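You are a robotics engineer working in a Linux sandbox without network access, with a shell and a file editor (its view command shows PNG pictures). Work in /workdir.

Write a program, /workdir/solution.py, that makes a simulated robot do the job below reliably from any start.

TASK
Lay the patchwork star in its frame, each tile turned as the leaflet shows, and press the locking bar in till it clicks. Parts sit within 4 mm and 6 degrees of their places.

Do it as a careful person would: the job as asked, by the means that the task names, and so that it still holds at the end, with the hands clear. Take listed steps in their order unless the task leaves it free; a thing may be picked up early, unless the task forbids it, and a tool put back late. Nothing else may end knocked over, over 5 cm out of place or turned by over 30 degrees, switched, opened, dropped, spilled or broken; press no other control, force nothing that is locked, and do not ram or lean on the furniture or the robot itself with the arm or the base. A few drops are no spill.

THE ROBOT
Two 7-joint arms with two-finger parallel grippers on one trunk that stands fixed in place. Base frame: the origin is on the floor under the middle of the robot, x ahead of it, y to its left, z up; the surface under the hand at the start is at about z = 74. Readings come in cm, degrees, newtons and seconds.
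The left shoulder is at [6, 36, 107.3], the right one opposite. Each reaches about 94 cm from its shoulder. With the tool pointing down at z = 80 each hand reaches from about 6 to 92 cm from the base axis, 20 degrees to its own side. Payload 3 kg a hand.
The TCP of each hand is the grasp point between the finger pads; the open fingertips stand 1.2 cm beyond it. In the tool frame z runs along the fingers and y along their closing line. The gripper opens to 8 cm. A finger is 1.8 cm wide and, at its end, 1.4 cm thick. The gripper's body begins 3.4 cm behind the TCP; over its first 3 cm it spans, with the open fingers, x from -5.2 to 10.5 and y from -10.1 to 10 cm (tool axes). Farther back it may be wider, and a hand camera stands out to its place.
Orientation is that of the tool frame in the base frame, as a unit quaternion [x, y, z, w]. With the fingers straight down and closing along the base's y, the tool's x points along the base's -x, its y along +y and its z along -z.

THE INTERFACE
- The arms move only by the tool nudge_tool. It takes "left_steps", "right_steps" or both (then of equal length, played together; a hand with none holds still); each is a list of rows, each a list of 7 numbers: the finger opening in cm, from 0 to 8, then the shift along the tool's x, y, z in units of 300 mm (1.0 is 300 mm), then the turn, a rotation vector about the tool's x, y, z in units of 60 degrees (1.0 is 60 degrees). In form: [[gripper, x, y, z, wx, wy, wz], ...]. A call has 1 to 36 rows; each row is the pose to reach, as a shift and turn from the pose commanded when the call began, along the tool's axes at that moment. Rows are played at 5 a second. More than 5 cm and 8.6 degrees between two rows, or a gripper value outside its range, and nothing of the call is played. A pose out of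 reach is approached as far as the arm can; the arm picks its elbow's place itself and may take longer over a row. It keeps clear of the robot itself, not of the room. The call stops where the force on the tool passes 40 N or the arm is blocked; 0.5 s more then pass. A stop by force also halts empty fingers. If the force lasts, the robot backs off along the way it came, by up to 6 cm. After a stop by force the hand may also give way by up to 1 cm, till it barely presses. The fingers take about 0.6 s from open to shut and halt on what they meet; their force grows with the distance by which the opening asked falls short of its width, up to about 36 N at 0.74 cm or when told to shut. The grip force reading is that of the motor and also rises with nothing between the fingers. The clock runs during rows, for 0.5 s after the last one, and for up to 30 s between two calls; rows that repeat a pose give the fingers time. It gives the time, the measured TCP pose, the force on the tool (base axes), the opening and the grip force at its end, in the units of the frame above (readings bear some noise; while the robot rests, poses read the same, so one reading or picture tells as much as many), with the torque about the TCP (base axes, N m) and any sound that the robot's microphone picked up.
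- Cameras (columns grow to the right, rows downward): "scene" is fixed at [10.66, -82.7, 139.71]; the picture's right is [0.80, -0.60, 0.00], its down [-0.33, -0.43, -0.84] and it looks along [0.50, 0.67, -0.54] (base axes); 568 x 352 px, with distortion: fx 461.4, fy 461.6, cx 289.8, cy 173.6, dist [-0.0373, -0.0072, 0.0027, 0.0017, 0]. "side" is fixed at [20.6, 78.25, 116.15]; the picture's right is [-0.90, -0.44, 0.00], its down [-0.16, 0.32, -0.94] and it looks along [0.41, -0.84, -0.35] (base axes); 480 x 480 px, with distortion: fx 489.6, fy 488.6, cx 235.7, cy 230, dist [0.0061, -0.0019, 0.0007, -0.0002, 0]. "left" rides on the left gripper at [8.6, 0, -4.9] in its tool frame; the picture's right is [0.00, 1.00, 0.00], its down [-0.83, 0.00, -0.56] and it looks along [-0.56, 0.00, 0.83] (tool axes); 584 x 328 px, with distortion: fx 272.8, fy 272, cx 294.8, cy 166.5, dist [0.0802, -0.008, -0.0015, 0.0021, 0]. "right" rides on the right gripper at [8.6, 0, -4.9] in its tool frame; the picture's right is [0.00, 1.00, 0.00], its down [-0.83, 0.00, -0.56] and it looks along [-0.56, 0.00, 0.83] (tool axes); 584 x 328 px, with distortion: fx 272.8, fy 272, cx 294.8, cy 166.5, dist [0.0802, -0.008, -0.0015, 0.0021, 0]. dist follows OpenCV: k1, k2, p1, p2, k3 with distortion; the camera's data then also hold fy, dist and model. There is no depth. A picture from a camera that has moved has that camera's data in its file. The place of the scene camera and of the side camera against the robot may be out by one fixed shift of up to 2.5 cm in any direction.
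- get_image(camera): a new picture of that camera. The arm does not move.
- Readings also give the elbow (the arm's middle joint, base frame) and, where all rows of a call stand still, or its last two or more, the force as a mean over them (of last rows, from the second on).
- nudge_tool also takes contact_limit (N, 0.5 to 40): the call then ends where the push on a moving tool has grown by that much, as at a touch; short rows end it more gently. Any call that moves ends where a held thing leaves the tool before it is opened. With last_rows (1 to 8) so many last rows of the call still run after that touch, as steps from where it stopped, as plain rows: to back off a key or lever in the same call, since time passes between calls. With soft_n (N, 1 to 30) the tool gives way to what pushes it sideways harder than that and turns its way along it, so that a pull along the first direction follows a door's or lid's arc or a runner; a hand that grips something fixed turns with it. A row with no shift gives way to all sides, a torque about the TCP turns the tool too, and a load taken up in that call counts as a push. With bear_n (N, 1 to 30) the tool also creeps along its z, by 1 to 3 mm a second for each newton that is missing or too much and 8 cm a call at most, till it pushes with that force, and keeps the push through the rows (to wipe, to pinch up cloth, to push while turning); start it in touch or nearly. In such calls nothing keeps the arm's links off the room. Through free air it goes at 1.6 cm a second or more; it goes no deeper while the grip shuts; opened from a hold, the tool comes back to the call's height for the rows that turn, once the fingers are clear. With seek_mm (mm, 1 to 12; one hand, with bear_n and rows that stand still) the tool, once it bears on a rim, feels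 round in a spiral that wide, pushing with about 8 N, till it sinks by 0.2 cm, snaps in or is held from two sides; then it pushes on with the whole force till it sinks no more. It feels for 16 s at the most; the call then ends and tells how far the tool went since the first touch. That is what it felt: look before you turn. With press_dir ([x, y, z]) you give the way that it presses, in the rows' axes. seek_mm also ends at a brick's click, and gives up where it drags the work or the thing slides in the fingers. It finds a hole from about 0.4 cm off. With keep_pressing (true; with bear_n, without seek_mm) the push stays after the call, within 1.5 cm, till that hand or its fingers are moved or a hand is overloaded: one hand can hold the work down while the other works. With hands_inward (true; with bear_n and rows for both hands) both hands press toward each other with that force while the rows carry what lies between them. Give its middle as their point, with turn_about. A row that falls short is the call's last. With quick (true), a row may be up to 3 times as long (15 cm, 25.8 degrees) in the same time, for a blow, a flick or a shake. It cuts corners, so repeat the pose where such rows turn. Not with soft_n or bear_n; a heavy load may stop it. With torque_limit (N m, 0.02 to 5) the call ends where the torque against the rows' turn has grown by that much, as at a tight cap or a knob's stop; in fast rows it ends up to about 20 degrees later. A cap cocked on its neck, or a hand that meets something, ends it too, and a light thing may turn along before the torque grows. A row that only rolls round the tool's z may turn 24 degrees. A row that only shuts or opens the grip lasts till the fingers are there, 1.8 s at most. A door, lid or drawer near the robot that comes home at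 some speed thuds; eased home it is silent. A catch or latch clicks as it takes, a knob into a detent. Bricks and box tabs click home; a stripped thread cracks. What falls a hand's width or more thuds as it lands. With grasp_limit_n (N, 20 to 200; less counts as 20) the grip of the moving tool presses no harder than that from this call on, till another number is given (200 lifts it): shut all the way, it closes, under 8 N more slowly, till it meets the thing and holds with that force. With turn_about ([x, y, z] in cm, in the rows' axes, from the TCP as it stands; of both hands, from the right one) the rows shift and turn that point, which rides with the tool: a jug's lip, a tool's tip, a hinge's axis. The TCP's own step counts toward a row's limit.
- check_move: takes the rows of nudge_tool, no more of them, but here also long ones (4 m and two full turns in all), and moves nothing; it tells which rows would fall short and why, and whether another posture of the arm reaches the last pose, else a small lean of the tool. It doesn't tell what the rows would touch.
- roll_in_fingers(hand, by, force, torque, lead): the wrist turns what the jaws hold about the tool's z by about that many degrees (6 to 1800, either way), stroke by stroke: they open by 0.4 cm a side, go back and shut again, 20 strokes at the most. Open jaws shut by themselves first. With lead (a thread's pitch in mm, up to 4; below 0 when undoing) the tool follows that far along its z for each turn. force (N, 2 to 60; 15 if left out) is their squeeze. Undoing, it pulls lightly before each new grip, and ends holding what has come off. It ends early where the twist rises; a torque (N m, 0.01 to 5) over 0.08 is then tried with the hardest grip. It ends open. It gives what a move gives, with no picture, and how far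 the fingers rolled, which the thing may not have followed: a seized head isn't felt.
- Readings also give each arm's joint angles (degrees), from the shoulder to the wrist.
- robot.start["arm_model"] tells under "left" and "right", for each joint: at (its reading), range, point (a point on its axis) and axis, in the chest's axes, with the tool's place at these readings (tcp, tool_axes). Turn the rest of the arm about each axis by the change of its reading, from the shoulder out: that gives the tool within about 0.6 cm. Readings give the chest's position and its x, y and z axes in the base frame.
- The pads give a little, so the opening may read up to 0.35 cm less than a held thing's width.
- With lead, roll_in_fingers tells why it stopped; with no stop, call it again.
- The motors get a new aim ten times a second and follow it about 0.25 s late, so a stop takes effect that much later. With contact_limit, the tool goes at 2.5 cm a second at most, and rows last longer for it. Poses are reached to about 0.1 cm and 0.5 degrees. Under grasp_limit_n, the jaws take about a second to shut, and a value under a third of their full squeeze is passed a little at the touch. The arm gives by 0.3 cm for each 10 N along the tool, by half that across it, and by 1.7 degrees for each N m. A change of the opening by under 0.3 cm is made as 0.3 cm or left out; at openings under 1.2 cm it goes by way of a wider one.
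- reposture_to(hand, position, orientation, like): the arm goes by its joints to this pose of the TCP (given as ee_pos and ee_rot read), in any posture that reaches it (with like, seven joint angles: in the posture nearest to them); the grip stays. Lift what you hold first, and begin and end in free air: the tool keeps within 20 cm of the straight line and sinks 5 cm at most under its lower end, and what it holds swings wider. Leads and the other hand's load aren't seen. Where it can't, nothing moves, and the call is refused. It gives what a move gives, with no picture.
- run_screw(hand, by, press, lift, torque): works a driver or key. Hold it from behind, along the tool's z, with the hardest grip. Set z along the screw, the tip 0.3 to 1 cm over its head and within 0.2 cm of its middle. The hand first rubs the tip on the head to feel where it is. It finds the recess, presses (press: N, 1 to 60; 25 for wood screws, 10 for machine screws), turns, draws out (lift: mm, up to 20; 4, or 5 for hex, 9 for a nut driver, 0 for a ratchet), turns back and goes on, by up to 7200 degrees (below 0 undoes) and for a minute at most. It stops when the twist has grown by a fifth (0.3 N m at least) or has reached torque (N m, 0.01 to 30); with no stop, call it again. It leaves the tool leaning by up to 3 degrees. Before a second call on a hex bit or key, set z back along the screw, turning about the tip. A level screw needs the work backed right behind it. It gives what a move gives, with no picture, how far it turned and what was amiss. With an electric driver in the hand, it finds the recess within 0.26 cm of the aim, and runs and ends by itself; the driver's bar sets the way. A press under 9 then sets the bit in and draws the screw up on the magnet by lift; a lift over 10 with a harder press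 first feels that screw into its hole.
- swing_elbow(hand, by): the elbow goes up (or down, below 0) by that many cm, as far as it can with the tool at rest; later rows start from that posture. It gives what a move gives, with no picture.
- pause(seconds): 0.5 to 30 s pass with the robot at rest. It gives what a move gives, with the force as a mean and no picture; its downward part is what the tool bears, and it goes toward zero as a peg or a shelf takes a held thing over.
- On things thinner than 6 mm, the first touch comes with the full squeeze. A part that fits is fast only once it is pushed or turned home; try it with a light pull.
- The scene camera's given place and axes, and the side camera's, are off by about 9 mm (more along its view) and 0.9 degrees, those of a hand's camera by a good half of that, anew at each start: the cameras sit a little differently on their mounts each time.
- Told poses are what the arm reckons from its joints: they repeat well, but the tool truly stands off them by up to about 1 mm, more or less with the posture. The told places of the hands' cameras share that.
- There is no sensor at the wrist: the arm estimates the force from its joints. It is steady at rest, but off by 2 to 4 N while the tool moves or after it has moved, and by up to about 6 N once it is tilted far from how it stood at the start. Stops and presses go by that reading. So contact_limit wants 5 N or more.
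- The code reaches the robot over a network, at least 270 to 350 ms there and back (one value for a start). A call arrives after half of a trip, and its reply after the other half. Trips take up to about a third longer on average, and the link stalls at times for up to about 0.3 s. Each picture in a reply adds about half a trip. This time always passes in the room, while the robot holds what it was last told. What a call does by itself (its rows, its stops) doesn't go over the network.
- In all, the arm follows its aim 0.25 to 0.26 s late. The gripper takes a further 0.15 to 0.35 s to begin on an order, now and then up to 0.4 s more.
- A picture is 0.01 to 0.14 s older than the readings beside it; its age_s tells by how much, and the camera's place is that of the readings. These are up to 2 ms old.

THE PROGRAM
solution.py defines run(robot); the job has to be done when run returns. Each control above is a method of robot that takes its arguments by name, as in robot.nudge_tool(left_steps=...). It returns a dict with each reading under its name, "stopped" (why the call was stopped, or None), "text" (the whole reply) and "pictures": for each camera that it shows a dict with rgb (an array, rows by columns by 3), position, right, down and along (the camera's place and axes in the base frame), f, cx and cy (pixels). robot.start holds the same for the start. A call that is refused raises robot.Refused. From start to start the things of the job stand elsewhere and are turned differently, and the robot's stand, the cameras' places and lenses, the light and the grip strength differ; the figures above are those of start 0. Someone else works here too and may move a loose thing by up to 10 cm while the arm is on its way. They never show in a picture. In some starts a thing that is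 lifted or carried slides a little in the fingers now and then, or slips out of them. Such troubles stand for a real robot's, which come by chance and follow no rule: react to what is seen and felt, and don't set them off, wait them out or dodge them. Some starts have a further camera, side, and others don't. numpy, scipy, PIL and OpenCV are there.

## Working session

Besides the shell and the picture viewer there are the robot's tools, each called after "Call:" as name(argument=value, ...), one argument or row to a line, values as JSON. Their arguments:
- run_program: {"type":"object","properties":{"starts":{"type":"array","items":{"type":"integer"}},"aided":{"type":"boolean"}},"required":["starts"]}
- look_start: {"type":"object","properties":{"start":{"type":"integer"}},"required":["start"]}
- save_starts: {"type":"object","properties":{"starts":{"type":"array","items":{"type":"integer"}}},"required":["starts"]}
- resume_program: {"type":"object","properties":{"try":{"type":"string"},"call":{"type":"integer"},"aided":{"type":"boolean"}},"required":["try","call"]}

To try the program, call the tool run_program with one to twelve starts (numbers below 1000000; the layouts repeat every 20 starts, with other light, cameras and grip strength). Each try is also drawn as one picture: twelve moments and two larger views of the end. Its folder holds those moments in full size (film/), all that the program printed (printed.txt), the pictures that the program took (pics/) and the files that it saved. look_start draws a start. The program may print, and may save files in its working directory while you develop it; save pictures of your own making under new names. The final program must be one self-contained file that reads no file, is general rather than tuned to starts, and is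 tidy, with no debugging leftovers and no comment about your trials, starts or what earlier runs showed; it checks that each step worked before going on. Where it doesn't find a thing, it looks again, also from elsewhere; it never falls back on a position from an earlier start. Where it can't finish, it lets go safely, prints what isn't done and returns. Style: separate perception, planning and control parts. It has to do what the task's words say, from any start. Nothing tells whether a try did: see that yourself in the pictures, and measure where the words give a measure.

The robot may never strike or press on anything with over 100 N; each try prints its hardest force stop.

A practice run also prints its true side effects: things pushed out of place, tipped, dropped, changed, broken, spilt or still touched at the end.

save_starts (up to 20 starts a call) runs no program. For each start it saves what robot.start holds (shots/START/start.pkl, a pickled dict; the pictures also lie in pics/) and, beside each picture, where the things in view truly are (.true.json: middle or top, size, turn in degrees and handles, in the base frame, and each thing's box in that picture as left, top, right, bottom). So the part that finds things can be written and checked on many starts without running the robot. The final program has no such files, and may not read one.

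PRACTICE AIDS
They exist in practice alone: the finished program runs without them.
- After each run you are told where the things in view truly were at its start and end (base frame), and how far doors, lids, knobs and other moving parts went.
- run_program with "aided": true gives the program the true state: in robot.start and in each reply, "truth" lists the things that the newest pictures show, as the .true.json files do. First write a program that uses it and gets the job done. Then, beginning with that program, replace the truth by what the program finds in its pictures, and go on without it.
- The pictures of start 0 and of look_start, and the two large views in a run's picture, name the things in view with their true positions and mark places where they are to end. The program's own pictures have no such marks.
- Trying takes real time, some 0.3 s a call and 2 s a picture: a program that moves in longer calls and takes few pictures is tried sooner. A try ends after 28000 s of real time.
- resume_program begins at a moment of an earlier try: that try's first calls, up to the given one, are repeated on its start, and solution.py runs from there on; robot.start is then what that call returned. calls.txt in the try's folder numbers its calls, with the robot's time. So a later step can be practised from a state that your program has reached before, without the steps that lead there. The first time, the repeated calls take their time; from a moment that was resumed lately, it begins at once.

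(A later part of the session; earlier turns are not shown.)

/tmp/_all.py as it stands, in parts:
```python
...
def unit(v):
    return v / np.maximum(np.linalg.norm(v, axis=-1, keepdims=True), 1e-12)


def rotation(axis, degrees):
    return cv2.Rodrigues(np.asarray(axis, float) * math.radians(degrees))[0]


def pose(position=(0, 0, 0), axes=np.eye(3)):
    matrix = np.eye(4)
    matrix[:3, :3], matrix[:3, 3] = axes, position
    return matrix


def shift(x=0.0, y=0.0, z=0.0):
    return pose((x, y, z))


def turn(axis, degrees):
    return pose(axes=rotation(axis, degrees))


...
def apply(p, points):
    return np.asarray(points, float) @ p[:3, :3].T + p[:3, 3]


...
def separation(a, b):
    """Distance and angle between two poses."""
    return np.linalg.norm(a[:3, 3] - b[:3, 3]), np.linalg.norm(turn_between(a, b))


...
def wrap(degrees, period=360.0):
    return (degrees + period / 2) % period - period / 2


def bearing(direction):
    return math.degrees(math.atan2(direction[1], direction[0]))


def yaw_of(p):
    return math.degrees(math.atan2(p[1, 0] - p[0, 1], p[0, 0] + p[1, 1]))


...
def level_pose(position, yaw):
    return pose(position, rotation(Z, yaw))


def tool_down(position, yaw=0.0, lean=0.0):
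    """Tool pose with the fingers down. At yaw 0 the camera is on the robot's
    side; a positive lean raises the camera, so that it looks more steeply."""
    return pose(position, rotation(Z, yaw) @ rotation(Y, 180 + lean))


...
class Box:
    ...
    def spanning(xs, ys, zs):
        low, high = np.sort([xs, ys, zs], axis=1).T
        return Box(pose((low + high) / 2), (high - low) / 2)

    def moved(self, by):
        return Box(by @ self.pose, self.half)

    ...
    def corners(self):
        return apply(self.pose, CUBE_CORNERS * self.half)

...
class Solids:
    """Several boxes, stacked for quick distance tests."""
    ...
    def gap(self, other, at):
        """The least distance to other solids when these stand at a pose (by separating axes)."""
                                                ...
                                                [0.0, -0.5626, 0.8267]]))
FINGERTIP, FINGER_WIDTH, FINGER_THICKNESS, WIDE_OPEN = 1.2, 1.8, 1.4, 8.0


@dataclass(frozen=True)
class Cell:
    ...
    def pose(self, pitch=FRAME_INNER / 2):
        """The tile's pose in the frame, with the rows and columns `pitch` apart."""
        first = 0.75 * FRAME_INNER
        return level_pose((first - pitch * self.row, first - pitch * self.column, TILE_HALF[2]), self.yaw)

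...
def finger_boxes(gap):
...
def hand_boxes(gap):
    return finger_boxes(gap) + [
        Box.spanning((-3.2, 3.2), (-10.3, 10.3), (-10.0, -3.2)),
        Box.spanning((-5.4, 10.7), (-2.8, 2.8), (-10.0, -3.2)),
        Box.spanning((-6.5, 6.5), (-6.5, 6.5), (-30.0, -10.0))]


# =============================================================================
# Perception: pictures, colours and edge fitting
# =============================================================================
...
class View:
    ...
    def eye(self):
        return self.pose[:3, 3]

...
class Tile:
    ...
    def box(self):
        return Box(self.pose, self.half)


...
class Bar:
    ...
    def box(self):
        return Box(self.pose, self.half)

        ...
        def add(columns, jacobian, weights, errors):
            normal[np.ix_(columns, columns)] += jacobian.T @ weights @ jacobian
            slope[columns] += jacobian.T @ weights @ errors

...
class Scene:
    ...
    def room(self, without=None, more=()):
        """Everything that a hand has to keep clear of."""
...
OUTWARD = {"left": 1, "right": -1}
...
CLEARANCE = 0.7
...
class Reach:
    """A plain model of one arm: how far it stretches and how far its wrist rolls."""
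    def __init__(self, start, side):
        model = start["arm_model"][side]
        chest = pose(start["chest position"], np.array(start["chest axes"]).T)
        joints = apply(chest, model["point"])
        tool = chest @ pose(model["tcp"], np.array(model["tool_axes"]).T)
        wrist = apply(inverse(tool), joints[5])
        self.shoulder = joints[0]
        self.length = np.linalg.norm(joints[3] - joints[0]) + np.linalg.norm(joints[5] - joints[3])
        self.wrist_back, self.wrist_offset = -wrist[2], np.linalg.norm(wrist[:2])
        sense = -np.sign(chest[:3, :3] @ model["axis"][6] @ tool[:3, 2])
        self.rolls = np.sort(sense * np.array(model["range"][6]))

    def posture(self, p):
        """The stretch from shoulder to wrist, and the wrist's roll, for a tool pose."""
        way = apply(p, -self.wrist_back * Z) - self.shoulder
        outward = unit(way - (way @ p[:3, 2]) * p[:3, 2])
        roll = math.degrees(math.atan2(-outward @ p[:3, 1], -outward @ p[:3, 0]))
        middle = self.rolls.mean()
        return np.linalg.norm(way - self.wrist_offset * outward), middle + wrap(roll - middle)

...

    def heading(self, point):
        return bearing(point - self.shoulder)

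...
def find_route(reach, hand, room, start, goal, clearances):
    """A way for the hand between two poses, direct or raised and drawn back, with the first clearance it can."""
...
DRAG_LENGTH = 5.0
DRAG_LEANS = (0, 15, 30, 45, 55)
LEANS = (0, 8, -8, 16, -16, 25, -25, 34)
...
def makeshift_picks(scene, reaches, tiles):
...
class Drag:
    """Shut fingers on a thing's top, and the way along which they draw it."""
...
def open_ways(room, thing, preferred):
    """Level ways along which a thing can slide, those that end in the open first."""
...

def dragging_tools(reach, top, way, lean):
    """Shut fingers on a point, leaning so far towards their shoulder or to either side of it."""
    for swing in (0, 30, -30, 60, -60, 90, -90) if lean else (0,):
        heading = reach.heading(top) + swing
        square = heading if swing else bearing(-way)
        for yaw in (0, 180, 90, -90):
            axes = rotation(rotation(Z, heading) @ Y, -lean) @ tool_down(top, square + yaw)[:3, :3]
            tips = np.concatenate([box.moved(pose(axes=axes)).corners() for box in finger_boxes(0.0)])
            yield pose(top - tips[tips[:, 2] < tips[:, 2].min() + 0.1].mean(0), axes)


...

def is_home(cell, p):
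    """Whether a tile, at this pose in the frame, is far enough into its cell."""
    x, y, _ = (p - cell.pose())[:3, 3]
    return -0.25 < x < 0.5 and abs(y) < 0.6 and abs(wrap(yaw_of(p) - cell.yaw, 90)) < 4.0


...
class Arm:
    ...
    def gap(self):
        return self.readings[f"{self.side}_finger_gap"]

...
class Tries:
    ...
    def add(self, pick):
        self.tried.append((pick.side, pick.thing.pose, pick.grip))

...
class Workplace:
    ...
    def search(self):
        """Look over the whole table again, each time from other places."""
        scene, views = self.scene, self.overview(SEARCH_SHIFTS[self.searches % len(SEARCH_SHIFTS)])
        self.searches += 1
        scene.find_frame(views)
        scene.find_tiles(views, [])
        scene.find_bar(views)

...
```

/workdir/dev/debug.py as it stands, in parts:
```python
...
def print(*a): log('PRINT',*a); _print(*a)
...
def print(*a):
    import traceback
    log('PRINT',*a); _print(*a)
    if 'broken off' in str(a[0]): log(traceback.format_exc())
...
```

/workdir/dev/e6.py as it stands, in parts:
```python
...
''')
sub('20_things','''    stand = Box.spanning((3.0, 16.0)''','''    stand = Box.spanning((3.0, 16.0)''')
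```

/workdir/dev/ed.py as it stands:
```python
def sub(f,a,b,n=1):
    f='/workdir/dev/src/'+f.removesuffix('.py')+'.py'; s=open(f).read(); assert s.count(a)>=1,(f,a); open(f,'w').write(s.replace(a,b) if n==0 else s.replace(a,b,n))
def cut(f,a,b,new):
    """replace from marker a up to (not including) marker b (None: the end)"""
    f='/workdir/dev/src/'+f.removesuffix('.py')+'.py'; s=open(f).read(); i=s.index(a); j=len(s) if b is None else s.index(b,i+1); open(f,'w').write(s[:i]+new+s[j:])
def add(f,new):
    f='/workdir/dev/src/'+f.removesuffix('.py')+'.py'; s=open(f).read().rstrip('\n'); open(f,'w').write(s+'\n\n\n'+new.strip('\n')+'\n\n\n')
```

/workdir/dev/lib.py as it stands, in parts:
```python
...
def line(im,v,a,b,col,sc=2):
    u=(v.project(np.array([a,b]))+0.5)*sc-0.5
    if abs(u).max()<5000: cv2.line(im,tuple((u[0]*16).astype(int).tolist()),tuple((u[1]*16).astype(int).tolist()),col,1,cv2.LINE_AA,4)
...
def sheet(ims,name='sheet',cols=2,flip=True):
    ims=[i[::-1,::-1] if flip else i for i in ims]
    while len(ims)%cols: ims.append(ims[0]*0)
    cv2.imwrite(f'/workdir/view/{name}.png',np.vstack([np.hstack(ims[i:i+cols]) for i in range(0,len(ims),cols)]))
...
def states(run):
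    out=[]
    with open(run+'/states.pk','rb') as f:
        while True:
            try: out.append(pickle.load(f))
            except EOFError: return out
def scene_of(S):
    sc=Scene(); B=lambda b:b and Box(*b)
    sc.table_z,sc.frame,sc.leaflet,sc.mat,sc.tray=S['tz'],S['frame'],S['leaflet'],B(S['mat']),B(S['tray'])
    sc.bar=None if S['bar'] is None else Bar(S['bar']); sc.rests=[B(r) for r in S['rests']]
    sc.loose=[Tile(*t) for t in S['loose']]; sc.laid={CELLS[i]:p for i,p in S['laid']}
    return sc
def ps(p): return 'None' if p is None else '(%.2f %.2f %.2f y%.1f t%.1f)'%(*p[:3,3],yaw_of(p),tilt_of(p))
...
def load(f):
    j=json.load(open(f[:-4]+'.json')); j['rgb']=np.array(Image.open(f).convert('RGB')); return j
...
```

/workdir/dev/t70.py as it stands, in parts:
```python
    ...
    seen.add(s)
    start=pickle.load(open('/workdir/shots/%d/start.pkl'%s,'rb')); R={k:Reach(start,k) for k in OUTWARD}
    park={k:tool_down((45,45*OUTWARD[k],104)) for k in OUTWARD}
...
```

View /workdir/view/sheet.png

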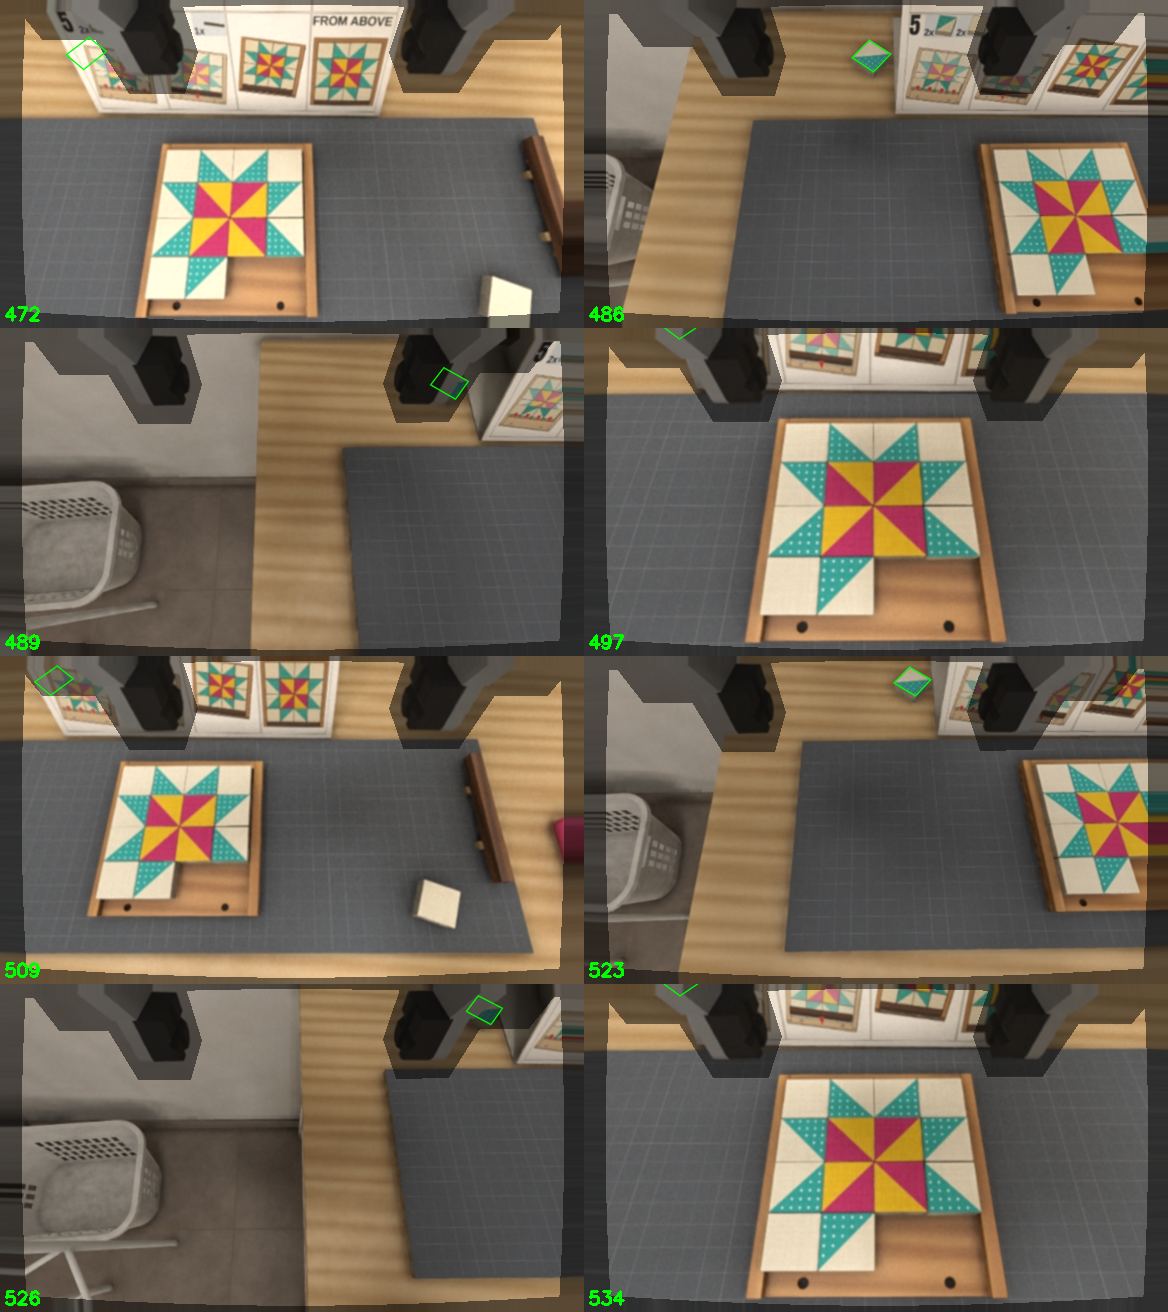

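```bash
cd /workdir; cat > dev/t72.py <<'EOF'
exec(open('/workdir/dev/lib.py').read())
sc,cams=pickle.load(open('/tmp/sc112.pk','rb'))
start=pickle.load(open('/workdir/shots/12/start.pkl','rb')); R={k:Reach(start,k) for k in OUTWARD}
T=Tile('star',level_pose((93.3,16.2,74.97),141)); sc.loose=[T]; room=sc.room(without=T); r=R['left']
print(r.shoulder,r.length,r.wrist_back,r.wrist_offset)
res=[]
t0=time.time()
for opening in (0.0,4.0,8.0):
  hand=Solids(hand_boxes(opening))
  for near in (0.0,1.3):
    top=T.pose[:3,3]+0.9*Z; top=top-near*unit((top-r.shoulder)*(1,1,0))
    out=[]
    for lean in range(25,71,5):
        for swing in range(-60,61,10):
            for yaw in range(0,360,15):
                heading=r.heading(top)+swing
                axes=rotation(rotation(Z,heading)@Y,-lean)@tool_down(top,heading+yaw)[:3,:3]
                tips=np.concatenate([box.moved(pose(axes=axes)).corners() for box in finger_boxes(opening)])
                tip=tips[tips[:,2]<tips[:,2].min()+0.1].mean(0) if not opening else tips[np.argmin(tips[:,2])]
                tool=pose(top-tip,axes)
                st,roll=r.posture(tool)
                if st>r.length or not r.rolls[0]+4<roll<r.rolls[1]-4: continue
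                g=hand.gap(room,shift(z=0.5)@tool)
                out.append((min(r.length-st,g+0.6),r.length-st,g,lean,swing,yaw,roll))
    out.sort(reverse=True)
    print('opening',opening,'near',near,len(out),time.time()-t0)
    for o in out[:4]: print('   ',np.array(o))
EOF
python3 dev/t72.py
```

```text
[  6.    35.99 107.3 ] 71.9258735724593 20.70299299971971 8.79817125719655
opening 0.0 near 0.0 373 1.1312026977539062
    [  0.26   0.26  -0.2   65.   -40.   195.   106.75]
    [  0.06   0.49  -0.54  70.   -30.   180.    87.29]
    [ -0.02   0.32  -0.62  70.   -40.   195.   100.09]
    [ -0.21   1.05  -0.81  70.   -30.   195.   102.65]
opening 0.0 near 1.3 1019 2.5856995582580566
    [  0.76   1.36   0.16  60.   -40.   195.   112.99]
    [  0.68   1.65   0.08  65.   -30.   180.    96.08]
    [  0.68   0.75   0.08  65.   -40.   180.    90.98]
    [  0.64   0.64   0.6   60.   -40.   180.    97.5 ]
opening 4.0 near 0.0 274 3.563408374786377
    [ -0.07   0.58  -0.67  70.   -50.   180.    82.18]
    [ -0.2    0.64  -0.8   65.   -50.   180.    87.13]
    [ -0.26   0.4   -0.86  70.   -50.   195.    97.95]
    [ -0.5    0.39  -1.1   65.   -50.   195.   102.89]
opening 4.0 near 1.3 817 4.91312575340271
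    [  0.18   1.81  -0.42  70.   -50.   180.    81.81]
    [  0.15   1.87  -0.45  65.   -50.   180.    86.77]
    [  0.1    0.1   -0.24  50.   -20.   315.   -89.72]
    [  0.1    0.73  -0.5   70.   -20.   180.    89.52]
opening 8.0 near 0.0 359 6.005367755889893
    [  0.3    0.3   -0.05  65.   -60.   195.    99.25]
    [  0.2    0.2    0.09  70.   -60.   195.    95.64]
    [  0.     2.16  -0.6   70.   -50.   180.    81.93]
    [  0.     2.21  -0.6   65.   -50.   180.    87.04]
opening 8.0 near 1.3 760 7.34636926651001
    [  1.23   1.54   0.63  65.   -60.   195.    98.94]
    [  0.95   3.2    0.35  70.   -50.   195.    97.83]
    [  0.95   1.43   0.35  70.   -60.   195.    95.32]
    [  0.73   0.97   0.13  65.   -60.   210.   114.96]
```

```bash
cd /workdir; python3 - <<'EOF'
exec(open('/workdir/dev/lib.py').read())
for s in (12,0,5):
    start=pickle.load(open('/workdir/shots/%d/start.pkl'%s,'rb'))
    print(s,{k:(v['rgb'].shape,np.array(v['position'])) for k,v in start['pictures'].items()})
    for side in OUTWARD:
        m=start['arm_model'][side]; print(side,np.array(m['at']),'\n',np.array(m['axis'])[4:],'\n',np.array(m['point'])[4:],np.array(m['range'])[4:].ravel())
def wrist_frame(r,p):
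    back=apply(p,-r.wrist_back*Z); way=back-r.shoulder
    outward=unit(way-(way@p[:3,2])*p[:3,2])
    return pose(back-r.wrist_offset*outward,np.stack([outward,np.cross(p[:3,2],outward),p[:3,2]],1))
ims=[]
for s in (0,12,3,8):
    start=pickle.load(open('/workdir/shots/%d/start.pkl'%s,'rb'))
    for cam in ('scene','side'):
        if cam not in start['pictures']: continue
        P=start['pictures'][cam]; im=P['rgb'][:,:,::-1].copy(); im=cv2.resize(im,None,fx=1,fy=1)
        A=np.array([P['right'],P['down'],P['along']]); 
        def pr(q):
            c=(q-P['position'])@A.T; return (c[:,:2]/c[:,2:]*P['f']+(P['cx'],P['cy']))
        for side in OUTWARD:
            r=Reach(start,side); p=pose(start[side+'_ee_pos'],Rotation.from_quat(start[side+'_ee_rot']).as_matrix())
            W=wrist_frame(r,p); print(s,side,W[:3,1])
            c=pr(Box.spanning((-5.5,5.5),(-13.5,6),(-5.5,5.5)).moved(W).corners())
            for i in range(8):
                for k in (1,2,4):
                    if not i&k: cv2.line(im,tuple(c[i].astype(int).tolist()),tuple(c[i|k].astype(int).tolist()),(0,255,0),1)
        o=np.zeros((480,600,3),np.uint8); h,w=im.shape[:2]; o[:min(h,480),:min(w,600)]=im[:480,:600]; ims.append(o)
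sheet(ims[:6],flip=False)
EOF
```

```text
12 {'scene': ((352, 568, 3), array([ 86.82,  49.68, 155.84])), 'right': ((328, 584, 3), array([ 38.33, -21.3 , 112.95])), 'left': ((328, 584, 3), array([ 40.06,  17.99, 108.45])), 'side': ((480, 480, 3), array([ 27.42, -90.48, 116.32]))}
left [ 16.   -11.96   6.67 137.58   1.69  54.36  21.51] 
 [[-0.76  0.3   0.58]
 [ 0.37  0.93  0.  ]
 [ 0.   -0.    1.  ]] 
 [[40.54 21.23 16.91]
 [40.54 21.23 16.91]
 [48.72 18.    6.2 ]] [-164.  164.  -33.  179. -209.  119.]
right [ 12.52 -20.17   6.87 138.44   2.69  61.62  17.68] 
 [[ 0.84  0.27 -0.48]
 [-0.3   0.95  0.  ]
 [ 0.    0.   -1.  ]] 
 [[ 38.46 -23.9   21.49]
 [ 38.46 -23.9   21.49]
 [ 46.84 -21.23  10.79]] [-164.  164.  -33.  179. -209.  119.]
0 {'scene': ((352, 568, 3), array([ 10.66, -82.7 , 139.71])), 'right': ((328, 584, 3), array([ 46.22, -17.82, 107.4 ])), 'left': ((328, 584, 3), array([ 41.71,  28.43, 110.23])), 'side': ((480, 480, 3), array([ 20.6 ,  78.25, 116.15]))}
left [  3.63 -15.84   5.85 138.74   1.87  57.01   8.2 ] 
 [[-0.83  0.12  0.54]
 [ 0.14  0.99  0.  ]
 [-0.   -0.    1.  ]] 
 [[41.5  29.69 18.67]
 [41.5  29.69 18.67]
 [50.22 28.43  7.97]] [-164.  164.  -33.  179. -209.  119.]
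right [ 15.61  -1.51   4.64 127.47   0.15  54.03  20.19] 
 [[ 0.76  0.28 -0.59]
 [-0.34  0.94  0.  ]
 [ 0.    0.   -1.  ]] 
 [[ 46.66 -20.97  15.93]
 [ 46.66 -20.97  15.93]
 [ 54.92 -17.94   5.23]] [-164.  164.  -33.  179. -209.  119.]
5 {'scene': ((352, 568, 3), array([ -5.7 ,  63.01, 138.47])), 'right': ((328, 584, 3), array([ 43.51, -11.15, 106.34])), 'left': ((328, 584, 3), array([ 44.78,  43.01, 114.15])), 'side': ((480, 480, 3), array([ 21.3 , 125.67, 124.77]))}
left [ -7.81 -12.62  -0.65 129.56  -0.1   63.03  -8.36] 
 [[-0.88 -0.13  0.45]
 [-0.15  0.99 -0.  ]
 [-0.    0.    1.  ]] 
 [[44.68 41.8  22.6 ]
 [44.68 41.8  22.6 ]
 [53.4  43.07 11.9 ]] [-164.  164.  -33.  179. -209.  119.]
right [ 21.91  -0.46   6.53 127.91  -0.02  52.49  28.45] 
 [[ 0.7   0.38 -0.61]
 [-0.48  0.88 -0.  ]
 [ 0.   -0.   -1.  ]] 
 [[ 44.24 -15.27  14.87]
 [ 44.24 -15.27  14.87]
 [ 52.   -11.09   4.18]] [-164.  164.  -33.  179. -209.  119.]
0 left [-0.17 -0.99 -0.  ]
0 right [ 0.35 -0.94  0.  ]
0 left [-0.17 -0.99 -0.  ]
0 right [ 0.35 -0.94  0.  ]
12 left [-0.39 -0.92 -0.  ]
12 right [ 0.34 -0.94  0.  ]
12 left [-0.39 -0.92 -0.  ]
12 right [ 0.34 -0.94  0.  ]
3 left [ 0.76 -0.65  0.  ]
3 right [ 0.3  -0.96 -0.  ]
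3 left [ 0.76 -0.65  0.  ]
3 right [ 0.3  -0.96 -0.  ]
8 left [-0.12 -0.99 -0.  ]
8 right [ 0.18 -0.98 -0.  ]
8 left [-0.12 -0.99 -0.  ]
8 right [ 0.18 -0.98 -0.  ]
```

View /workdir/view/sheet.png

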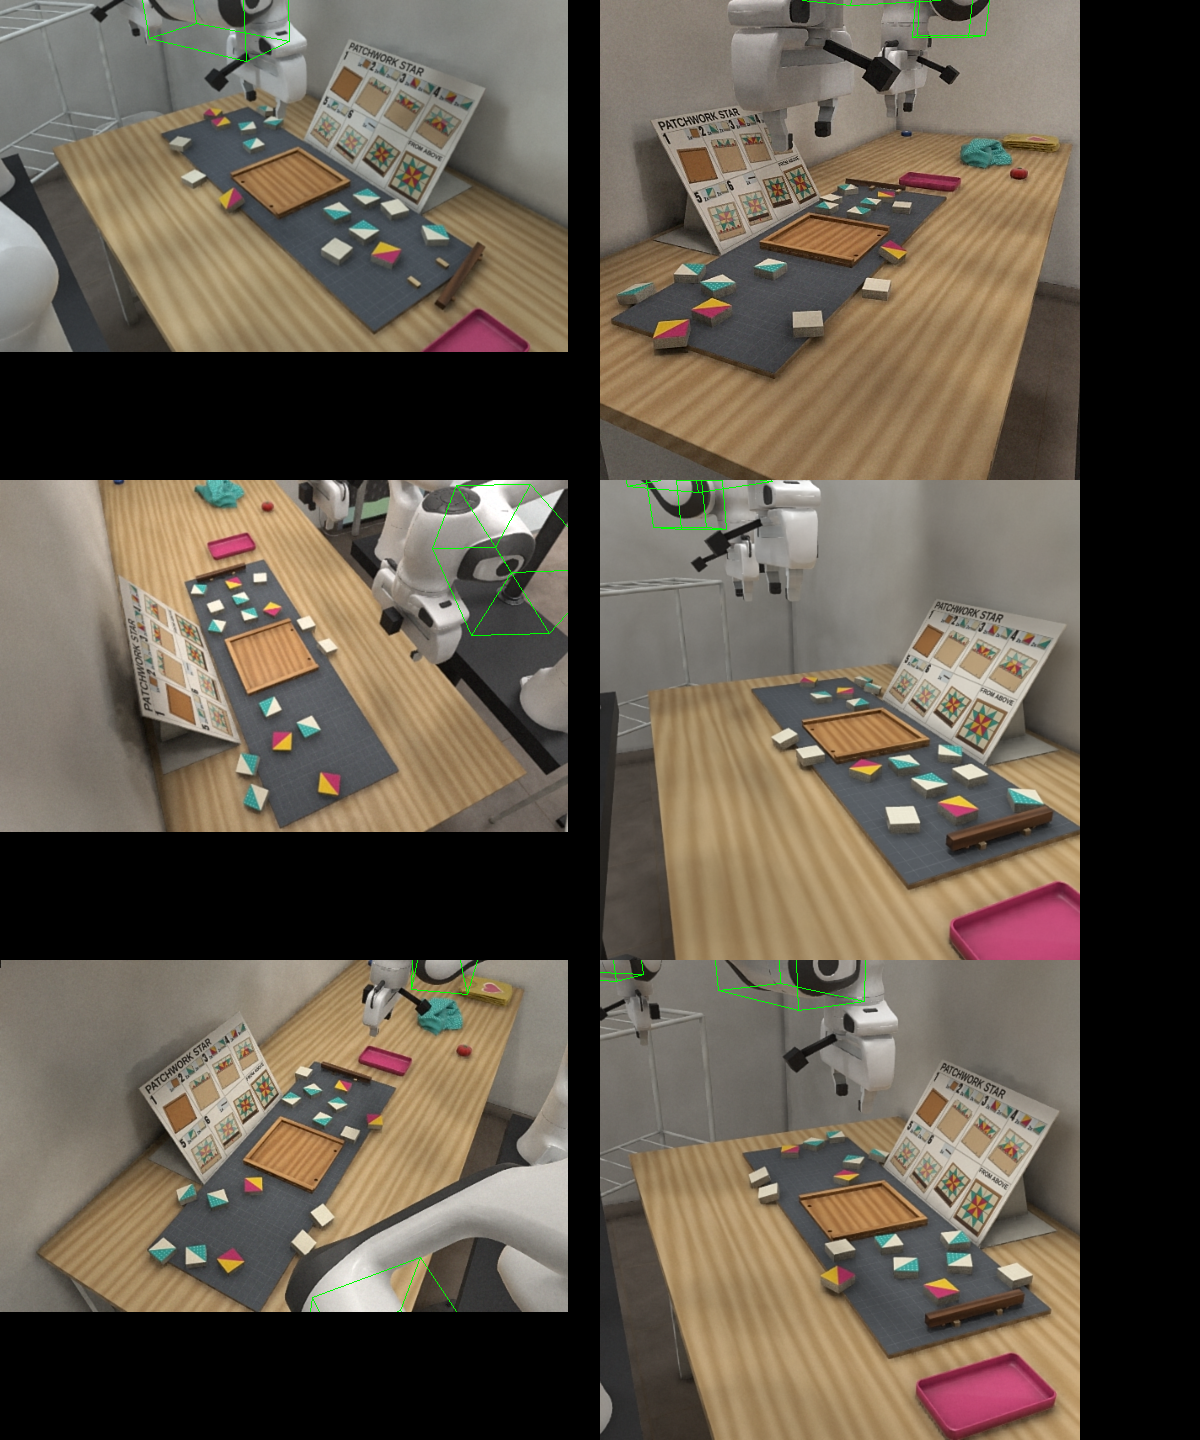

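```bash
cd /workdir; cat > dev/t72.py <<'EOF'
exec(open('/workdir/dev/lib.py').read())
sc,cams=pickle.load(open('/tmp/sc112.pk','rb'))
start=pickle.load(open('/workdir/shots/12/start.pkl','rb')); R={k:Reach(start,k) for k in OUTWARD}
T=Tile('star',level_pose((93.3,16.2,74.97),141)); sc.loose=[T]; room=sc.room(without=T); r=R['left']
def wrist_frame(r,p):
    back=apply(p,-r.wrist_back*Z); way=back-r.shoulder
    outward=unit(way-(way@p[:3,2])*p[:3,2])
    return pose(back-r.wrist_offset*outward,np.stack([outward,np.cross(p[:3,2],outward),p[:3,2]],1))
WR=Solids([Box(np.eye(4),np.array([4.5,12,4.5]))])
t0=time.time()
for opening in (0.0,8.0):
  hand=Solids(hand_boxes(opening))
  for near,nd in ((1.5,0),(1.5,-45),(2.0,-20)):
    top=T.pose[:3,3]+0.9*Z; top=top-near*rotation(Z,nd)@unit((top-r.shoulder)*(1,1,0))
    out=[]
    for lean in range(25,71,5):
        for swing in range(-70,41,10):
            for yaw in range(0,360,10):
                heading=r.heading(top)+swing
                axes=rotation(rotation(Z,heading)@Y,-lean)@tool_down(top,heading+yaw)[:3,:3]
                tips=np.concatenate([box.moved(pose(axes=axes)).corners() for box in finger_boxes(opening)])
                tip=tips[tips[:,2]<tips[:,2].min()+0.1].mean(0) if not opening else tips[np.argmin(tips[:,2])]
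                tool=pose(top-tip,axes)
                st,roll=r.posture(tool)
                if st>r.length or not r.rolls[0]+4<roll<r.rolls[1]-4: continue
                g=hand.gap(room,shift(z=0.5)@tool); w=WR.gap(room,wrist_frame(r,tool))
                out.append((min(r.length-st,g+0.6,w),r.length-st,g,w,lean,swing,yaw,roll))
    out.sort(reverse=True)
    print('opening',opening,'near',near,nd,len(out),time.time()-t0)
    for o in out[:4]: print('   ',np.array(o))
EOF
python3 dev/t72.py
```

```text
opening 0.0 near 1.5 0 1691 2.8493428230285645
    [  0.35   0.35  -0.     0.6   50.   -40.   180.   109.62]
    [  0.15   0.15   0.73   0.66  55.   -50.   190.   106.75]
    [   0.02    0.45   -0.58    1.84   45.    -30.    310.   -103.  ]
    [  -0.04    0.02   -0.64    3.     40.    -30.    300.   -107.79]
opening 0.0 near 1.5 -45 1280 5.390749454498291
    [   0.21    0.25   -0.39    3.     40.    -10.    260.   -118.42]
    [   0.14    0.2    -0.46    3.     40.    -20.    290.   -103.53]
    [   0.11    0.19   -0.49    3.     40.    -20.    270.   -123.99]
    [  0.1    0.52  -0.5    1.63  45.   -20.   310.   -88.57]
opening 0.0 near 2.0 -20 1937 8.279826641082764
    [  0.61   0.71   0.66   0.61  50.   -40.   180.   109.53]
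    [  0.51   0.51   0.99   0.68  55.   -50.   190.   106.66]
    [   0.37    0.39   -0.23    3.     40.    -30.    300.   -107.84]
    [  0.33   0.33   0.16   2.09  45.   -40.   180.   114.9 ]
opening 8.0 near 1.5 0 1112 10.292025566101074
    [  0.73   1.16   0.13   0.82  65.   -60.   210.   114.91]
    [  0.37   1.88  -0.23   0.88  60.   -60.   190.    97.27]
    [   0.27    0.31   -0.33    0.63   55.    -20.    270.   -138.85]
    [  0.24   0.29  -0.36   0.6   55.   -10.   300.   -90.59]
opening 8.0 near 1.5 -45 895 12.13683819770813
    [  0.87   1.45   0.34   0.87  60.   -60.   190.    97.37]
    [  0.84   1.13   0.24   1.57  60.   -60.   200.   108.08]
    [  0.3    1.62  -0.3    1.61  55.   -60.   180.    90.42]
    [   0.26    1.17   -0.34    1.52   50.      0.    180.   -189.11]
opening 8.0 near 2.0 -20 1330 14.3047616481781
    [  0.88   2.24   0.51   0.88  60.   -60.   190.    97.18]
    [  0.73   1.52   0.13   0.83  65.   -60.   210.   114.83]
    [  0.65   1.92   0.05   1.58  60.   -60.   200.   107.89]
    [   0.64    0.68    0.23    0.64   55.    -20.    270.   -138.95]
```

```bash
cd /workdir; cat > dev/t73.py <<'EOF'
exec(open('/workdir/dev/lib.py').read())
import re
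n=0
for run in sorted(glob.glob('/workdir/runs/0[12]*')):
    if not os.path.exists(run+'/states.pk') or not os.path.exists(run+'/log.txt'): continue
    L=open(run+'/log.txt').read().split('\n')
    if not any(l.startswith('survey') for l in L): continue
    n+=1
    try: SS=states(run)
    except Exception: continue
    for i,l in enumerate(L):
        if l.startswith('PRINT') and 'tile was not where' in l:
            a=next((x for x in L[:i][::-1] if x.startswith('approach')),None)
            m=re.search(r'-> \w+ (\w+) \(([-\d.]+) ([-\d.]+) ([-\d.]+) y([-\d.]+) t([-\d.]+)',a or '')
            if not m: continue
            kind=m[1]; p=np.array([float(m[2]),float(m[3])])
            call=int(re.search(r'#(\d+)',next(x for x in L[:i][::-1] if x.startswith('  #')))[1])
            before=[s for c,w,s in SS if c<call]; after=[s for c,w,s in SS if c>=call]
            if not before or not after: continue
            new=[t[1] for t in after[0]['loose'] if t[0]==kind and not any(np.linalg.norm((t[1]-o[1])[:2,3])<1 for o in before[-1]['loose'])]
            if len(new)==1:
                d=new[0][:2,3]-p; print(os.path.basename(run),p-before[-1]['frame'][:2,3],'tilt',m[6],'moved %.1f'%np.linalg.norm(d),'dir %.0f'%bearing(d),'z %.1f'%new[0][2,3])
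print(n)
EOF
python3 dev/t73.py | tail -70
```

```text
022_start32 [-21.73  20.57] tilt 23.5 moved 18.0 dir -32 z 77.1
022_start32 [-17.47  31.32] tilt 15.5 moved 13.3 dir -59 z 76.2
022_start32 [-15.28  31.82] tilt 0.0 moved 1.2 dir -133 z 79.2
022_start34 [ -1.03 -15.98] tilt 0.0 moved 5.7 dir -121 z 75.9
022_start35 [  0.09 -24.91] tilt 0.0 moved 6.9 dir 143 z 75.9
023_start32 [ 11.44 -35.1 ] tilt 0.0 moved 6.8 dir 170 z 76.0
023_start62 [-2.8  24.67] tilt 0.0 moved 5.7 dir -138 z 75.9
023_start64 [-10.5  36.1] tilt 0.0 moved 8.3 dir -79 z 75.9
023_start66 [  8.03 -16.51] tilt 0.0 moved 8.1 dir -175 z 75.9
023_start67 [ -2.2  -18.27] tilt 0.0 moved 9.4 dir -85 z 75.9
024_start69 [-16.65  -5.89] tilt 14.8 moved 1.5 dir -9 z 75.7
024_start69 [-15.14  -6.12] tilt 53.5 moved 1.6 dir 170 z 75.6
024_start69 [-1.77 15.44] tilt 0.0 moved 6.0 dir -177 z 75.9
024_start71 [ 5.2  33.56] tilt 0.0 moved 6.2 dir -175 z 75.9
024_start74 [-12.06 -24.38] tilt 0.0 moved 6.8 dir 64 z 75.9
024_start75 [  0.07 -25.03] tilt 0.0 moved 5.7 dir -17 z 75.9
028_start103 [ 3.02 15.76] tilt 0.0 moved 7.0 dir 110 z 75.8
028_start110 [-2.02 18.31] tilt 0.0 moved 9.2 dir 117 z 75.9
62
```

```bash
cd /workdir; python3 - <<'EOF'
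exec(open('dev/ed.py').read())
cut('50_reach','    def posture(self, p):','    def heading(self, point):','''    def wrist(self, p):
        """The wrist's pose for a tool pose: z as the tool's, x towards the tool's axis, y along the hinge."""
        behind = apply(p, -self.wrist_back * Z)
        hinge = unit(np.cross(p[:3, 2], behind - self.shoulder))
        outward = np.cross(hinge, p[:3, 2])
        return pose(behind - self.wrist_offset * outward, np.column_stack([outward, hinge, p[:3, 2]]))

    def posture(self, p):
        """The stretch from shoulder to wrist, and the wrist's roll, for a tool pose."""
        wrist, middle = self.wrist(p), self.rolls.mean()
        roll = bearing(-wrist[:3, 0] @ p[:3, :3])
        return np.linalg.norm(wrist[:3, 3] - self.shoulder), middle + wrap(roll - middle)

    def allows(self, p, slack=1.0):
        stretch, roll = self.posture(p)
        return (stretch < self.length - 0.8 * slack
                and self.rolls[0] + 4 * slack < roll < self.rolls[1] - 4 * slack)

''')
EOF
python3 - <<'EOF'
exec(open('/workdir/dev/lib.py').read())
start=pickle.load(open('/workdir/shots/12/start.pkl','rb')); r=Reach(start,'left')
def old(self,p):
        way = apply(p, -self.wrist_back * Z) - self.shoulder
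        outward = unit(way - (way @ p[:3, 2]) * p[:3, 2])
        roll = math.degrees(math.atan2(-outward @ p[:3, 1], -outward @ p[:3, 0]))
        middle = self.rolls.mean()
        return np.linalg.norm(way - self.wrist_offset * outward), middle + wrap(roll - middle)
rng=np.random.default_rng(0); P=[tool_down(rng.uniform((40,-40,76),(90,50,100)),rng.uniform(0,360),rng.uniform(-60,60)) for _ in range(2000)]
print(max(np.abs(np.array(old(r,p))-r.posture(p)).max() for p in P))
t=time.time(); [old(r,p) for p in P]; t1=time.time(); [r.posture(p) for p in P]; print(t1-t,time.time()-t1)
EOF
```

```text
5.684341886080802e-14
0.07154536247253418 0.22261619567871094
```

```bash
cd /workdir; python3 - <<'EOF'
exec(open('dev/ed.py').read())
cut('50_reach','    def wrist(self, p):','    def allows(self, p','''    def posture(self, p):
        """The stretch from shoulder to wrist, and the wrist's roll, for a tool pose."""
        way = apply(p, -self.wrist_back * Z) - self.shoulder
        outward = unit(way - (way @ p[:3, 2]) * p[:3, 2])
        roll = math.degrees(math.atan2(-outward @ p[:3, 1], -outward @ p[:3, 0]))
        middle = self.rolls.mean()
        return np.linalg.norm(way - self.wrist_offset * outward), middle + wrap(roll - middle)

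    def wrist_box(self, p):
        """The wrist's housing for a tool pose."""
        return Box(p @ turn(Z, self.posture(p)[1]) @ shift(x=self.wrist_offset, z=-self.wrist_back), WRIST_HALF)

''')
sub('20_things','''FINGERTIP, FINGER_WIDTH, FINGER_THICKNESS, WIDE_OPEN = 1.2, 1.8, 1.4, 8.0
''','''FINGERTIP, FINGER_WIDTH, FINGER_THICKNESS, WIDE_OPEN = 1.2, 1.8, 1.4, 8.0
WRIST_HALF = np.array([4.5, 12.0, 4.5])   # y runs along the wrist's hinge
''')
sub('52_tiles_plan','DRAG_LEANS = (0, 15, 30, 45, 55)','''DRAG_LEANS = (0, 15, 30, 40, 50, 60)
DRAG_SWINGS = (0, 20, -20, 40, -40, 60, -60, 90, -90)
DRAG_ROLLS = (0, 180, 90, -90, 45, -45, 135, -135)''')
cut('52_tiles_plan','def dragging_tools(','def is_home(','''def point_on_top(thing, shoulder, nearer):
    """The middle of a thing's top, moved up to so far towards a shoulder."""
    aside = unit(shoulder - thing.pose[:3, 3]) * (nearer, nearer, 0)
    aside = thing.pose[:3, :3] @ np.clip(aside @ thing.pose[:3, :3], 0.55 - thing.half, thing.half - 0.55)
    return thing.pose[:3, 3] + aside + Z * (thing.half / np.maximum(abs(thing.pose[2, :3]), 1e-6)).min()


def dragging_tools(reach, top, way, lean):
    """Shut fingers on a point, leaning so far towards their shoulder or to either side of it."""
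    tips = np.concatenate([box.corners() for box in finger_boxes(0.0)])
    for swing, roll in itertools.product(DRAG_SWINGS if lean else (0,), DRAG_ROLLS):
        heading = reach.heading(top) + swing
        square = heading if swing else bearing(-way)
        axes = rotation(rotation(Z, heading) @ Y, -lean) @ tool_down(top, square + roll)[:3, :3]
        heights = tips @ axes[2]
        yield pose(top - axes @ tips[heights < heights.min() + 0.1].mean(0), axes)


def plan_drags(scene, reaches, things, earlier):
    """Ways to draw one of the things towards the robot; another way for each earlier drag from its place."""
    def repeats(thing):
        return sum(separation(p, thing.pose)[0] < 1.5 for p in earlier)

    hand = Solids(hand_boxes(0.0))
    for thing in sorted(things, key=lambda thing: thing.pose[0, 3] + 2 * repeats(thing)):
        room, middle = scene.room(without=thing), thing.pose[:3, 3]
        ways = open_ways(room, thing, (0 if middle[0] < 42 else 180) + yaw_of(scene.frame))
        first = repeats(thing) % len(ways)
        sides = sorted(reaches, key=lambda side: np.linalg.norm(middle - reaches[side].shoulder))
        for way, nearer, lean, side in itertools.product(ways[first:] + ways[:first], (0.0, 2.2), DRAG_LEANS, sides):
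            reach = reaches[side]
            for tool in dragging_tools(reach, point_on_top(thing, reach.shoulder, nearer), way, lean):
                if all(reach.allows(p, 0.5 if nearer else 1.0) and hand.gap(room, shift(z=0.5) @ p) > 0
                       and Solids([reach.wrist_box(p)]).gap(room, np.eye(4)) > 0.3 for p in (tool, shift(*way) @ tool)):
                    yield Drag(side, thing, tool, way)


''')
EOF
cat > dev/t74.py <<'EOF'
exec(open('/workdir/dev/lib.py').read())
sc,cams=pickle.load(open('/tmp/sc112.pk','rb'))
start=pickle.load(open('/workdir/shots/12/start.pkl','rb')); R={k:Reach(start,k) for k in OUTWARD}
T=Tile('star',level_pose((93.3,16.2,74.97),141)); sc.loose=[T]; t0=time.time()
for d in itertools.islice(plan_drags(sc,R,[T],[]),6):
    r=R[d.side]; print(d.side,d.tool[:3,3],d.tool[:3,2],d.way,r.posture(d.tool),find_route(r,Solids(hand_boxes(8.)),sc.room(),tool_down((45,45,104)),shift(z=2.5)@d.tool,(CLEARANCE,)) is not None)
print(time.time()-t0)
EOF
python3 dev/t74.py; (time python3 dev/t70.py 20 1) > /tmp/a.txt 2>&1 & (time python3 dev/t70.py 20 2) > /tmp/b.txt 2>&1; wait; cat /tmp/a.txt /tmp/b.txt
```

```text
left [91.24 16.8  77.33] [ 0.46 -0.61 -0.64] [-3.54  3.53  0.  ] (np.float64(71.20615376791261), np.float64(109.52424097154665)) True
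left [91.24 16.8  77.33] [ 0.46 -0.61 -0.64] [-0.01  5.    0.  ] (np.float64(71.20615376791261), np.float64(109.52424097154665)) True
1.8899621963500977
4 drags 0 FAIL ['no way back'] [ 84.82 -27.36] in leaflet [  6.93 -33.3 ] end [  6.93 -33.3 ]
7 drags 0 FAIL ['no drag (0 planned)'] [97.77 24.57] in leaflet [ 9.6  29.15] end [ 9.6  29.15]
7 drags 6 FAIL [] [93.65 27.06] in leaflet [ 5.55 31.75] end [ 2.06 33.31]
7 drags 0 FAIL ['no drag (0 planned)'] [96.21 21.35] in leaflet [ 7.95 25.97] end [ 7.95 25.97]
11 drags 6 FAIL [] [93.04 29.68] in leaflet [ 5.56 28.73] end [ 5.69 45.8 ]
11 drags 0 FAIL ['no drag (0 planned)'] [92.66 25.73] in leaflet [ 5.13 24.78] end [ 5.13 24.78]
178 cases 47 drags 6 fail

real	1m49.917s
user	1m48.471s
sys	0m0.186s
7 drags 0 FAIL ['no drag (0 planned)'] [ 96.31 -35.16] in leaflet [  6.49 -30.53] end [  6.49 -30.53]
7 drags 6 FAIL [] [95.15 28.74] in leaflet [ 7.1  33.39] end [ 2.24 38.53]
7 drags 0 FAIL ['no drag (0 planned)'] [ 94.96 -35.8 ] in leaflet [  5.12 -31.13] end [  5.12 -31.13]
7 drags 6 FAIL [] [94.09 36.05] in leaflet [ 6.24 40.73] end [ 2.94 49.36]
9 drags 0 FAIL ['no drag (0 planned)'] [90.03 15.6 ] in leaflet [ 6.73 24.64] end [ 6.73 24.64]
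11 drags 6 FAIL [] [94.78 31.52] in leaflet [ 7.32 30.54] end [ 3.8  32.03]
11 drags 0 FAIL ['no drag (0 planned)'] [ 91.6  -24.23] in leaflet [  3.46 -25.16] end [  3.46 -25.16]
11 drags 6 FAIL [] [94.47 30.05] in leaflet [ 7.   29.08] end [ 3.47 30.57]
11 drags 6 FAIL [] [94.66 41.22] in leaflet [ 7.32 40.25] end [ 3.85 48.81]
166 cases 69 drags 9 fail

real	2m15.902s
user	2m14.647s
sys	0m0.128s
```

```bash
cd /workdir; cat > dev/t75.py <<'EOF'
exec(open('/workdir/dev/lib.py').read())
if len(sys.argv)>1: LEANS=eval(sys.argv[1])
seen=set()
for run in sorted(glob.glob('/workdir/runs/02[34]_*')):
    s=int(run.split('start')[1])%20
    if s in seen: continue
    seen.add(s)
    sc=scene_of(states(run)[0][2])
    if sc.frame[0,3]<70: continue
    start=pickle.load(open('/workdir/shots/%d/start.pkl'%s,'rb')); R={k:Reach(start,k) for k in OUTWARD}
    print(s,ps(sc.frame),R['left'].shoulder)
    for yaw in (0,15,30,45):
        row=''
        for y in (-42,-38,-34,-30,-27,27,30,34,38,42):
            x=15.1+2.2*(math.cos(math.radians(yaw))+math.sin(math.radians(yaw)))+0.05
            t=Tile('star',level_pose((*apply(sc.frame,(x,y,0))[:2],sc.table_z+0.9),yaw)); sc.loose=[t]
            row+=' %2d'%len(makeshift_picks(sc,R,[t]))
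        print('  yaw',yaw,row)
EOF
python3 dev/t75.py > /tmp/a.txt & python3 dev/t75.py "(0, 8, -8, 16, -16, 25, -25, 34,-34,-42)" > /tmp/b.txt; wait; paste /tmp/a.txt /tmp/b.txt
```

```text
2 (72.32 -3.98 75.77 y0.1 t0.0) [  6.02  36.   107.29]	2 (72.32 -3.98 75.77 y0.1 t0.0) [  6.02  36.   107.29]
  yaw 0   1  3  6  6  4  1  2  6  6  6	  yaw 0   1  3  6  6  4  1  2  6  6  6
  yaw 15   6  4  6  6  6  0  0  6  6  6	  yaw 15   6  4  6  6  6  0  0  6  6  6
  yaw 30   6  2  4  3  3  0  0  6  6  6	  yaw 30   6  2  4  3  3  0  0  6  6  6
  yaw 45   6  6  2  0  0  0  4  6  6  6	  yaw 45   6  6  2  0  0  0  4  6  6  6
7 (72.28 -3.99 75.77 y-0.0 t0.0) [  6.    35.99 107.29]	7 (72.28 -3.99 75.77 y-0.0 t0.0) [  6.    35.99 107.29]
  yaw 0   5  6  6  6  2  3  4  6  6  6	  yaw 0   5  6  6  6  2  3  4  6  6  6
  yaw 15   6  6  6  6  4  0  2  6  6  6	  yaw 15   6  6  6  6  4  0  2  6  6  6
  yaw 30   6  5  4  4  0  0  0  6  6  6	  yaw 30   6  5  4  4  0  0  0  6  6  6
  yaw 45   6  6  3  0  0  2  4  6  6  6	  yaw 45   6  6  3  0  0  2  4  6  6  6
11 (72.30 0.95 75.78 y0.3 t0.0) [  6.02  36.01 107.32]	11 (72.30 0.95 75.78 y0.3 t0.0) [  6.02  36.01 107.32]
  yaw 0   4  0  3  0  0  0  2  6  6  6	  yaw 0   4  0  3  0  0  0  2  6  6  6
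  yaw 15   1  0  5  0  0  0  0  6  6  6	  yaw 15   1  0  5  0  0  0  0  6  6  6
  yaw 30   2  1  3  0  0  0  0  6  6  6	  yaw 30   2  1  3  0  0  0  0  6  6  6
  yaw 45   2  6  1  1  0  0  1  4  5  6	  yaw 45   2  6  1  1  0  0  1  4  5  6
16 (72.28 0.99 75.76 y-0.0 t0.0) [  6.02  36.01 107.3 ]	16 (72.28 0.99 75.76 y-0.0 t0.0) [  6.02  36.01 107.3 ]
  yaw 0   4  6  6  6  6  0  4  6  6  6	  yaw 0   4  6  6  6  6  0  4  6  6  6
  yaw 15   6  6  6  5  3  0  1  6  6  6	  yaw 15   6  6  6  5  3  0  1  6  6  6
  yaw 30   4  5  4  1  1  0  0  6  6  6	  yaw 30   4  5  4  1  1  0  0  6  6  6
  yaw 45   0  0  1  1  1  0  2  3  6  6	  yaw 45   0  0  1  1  1  0  2  3  6  6
```

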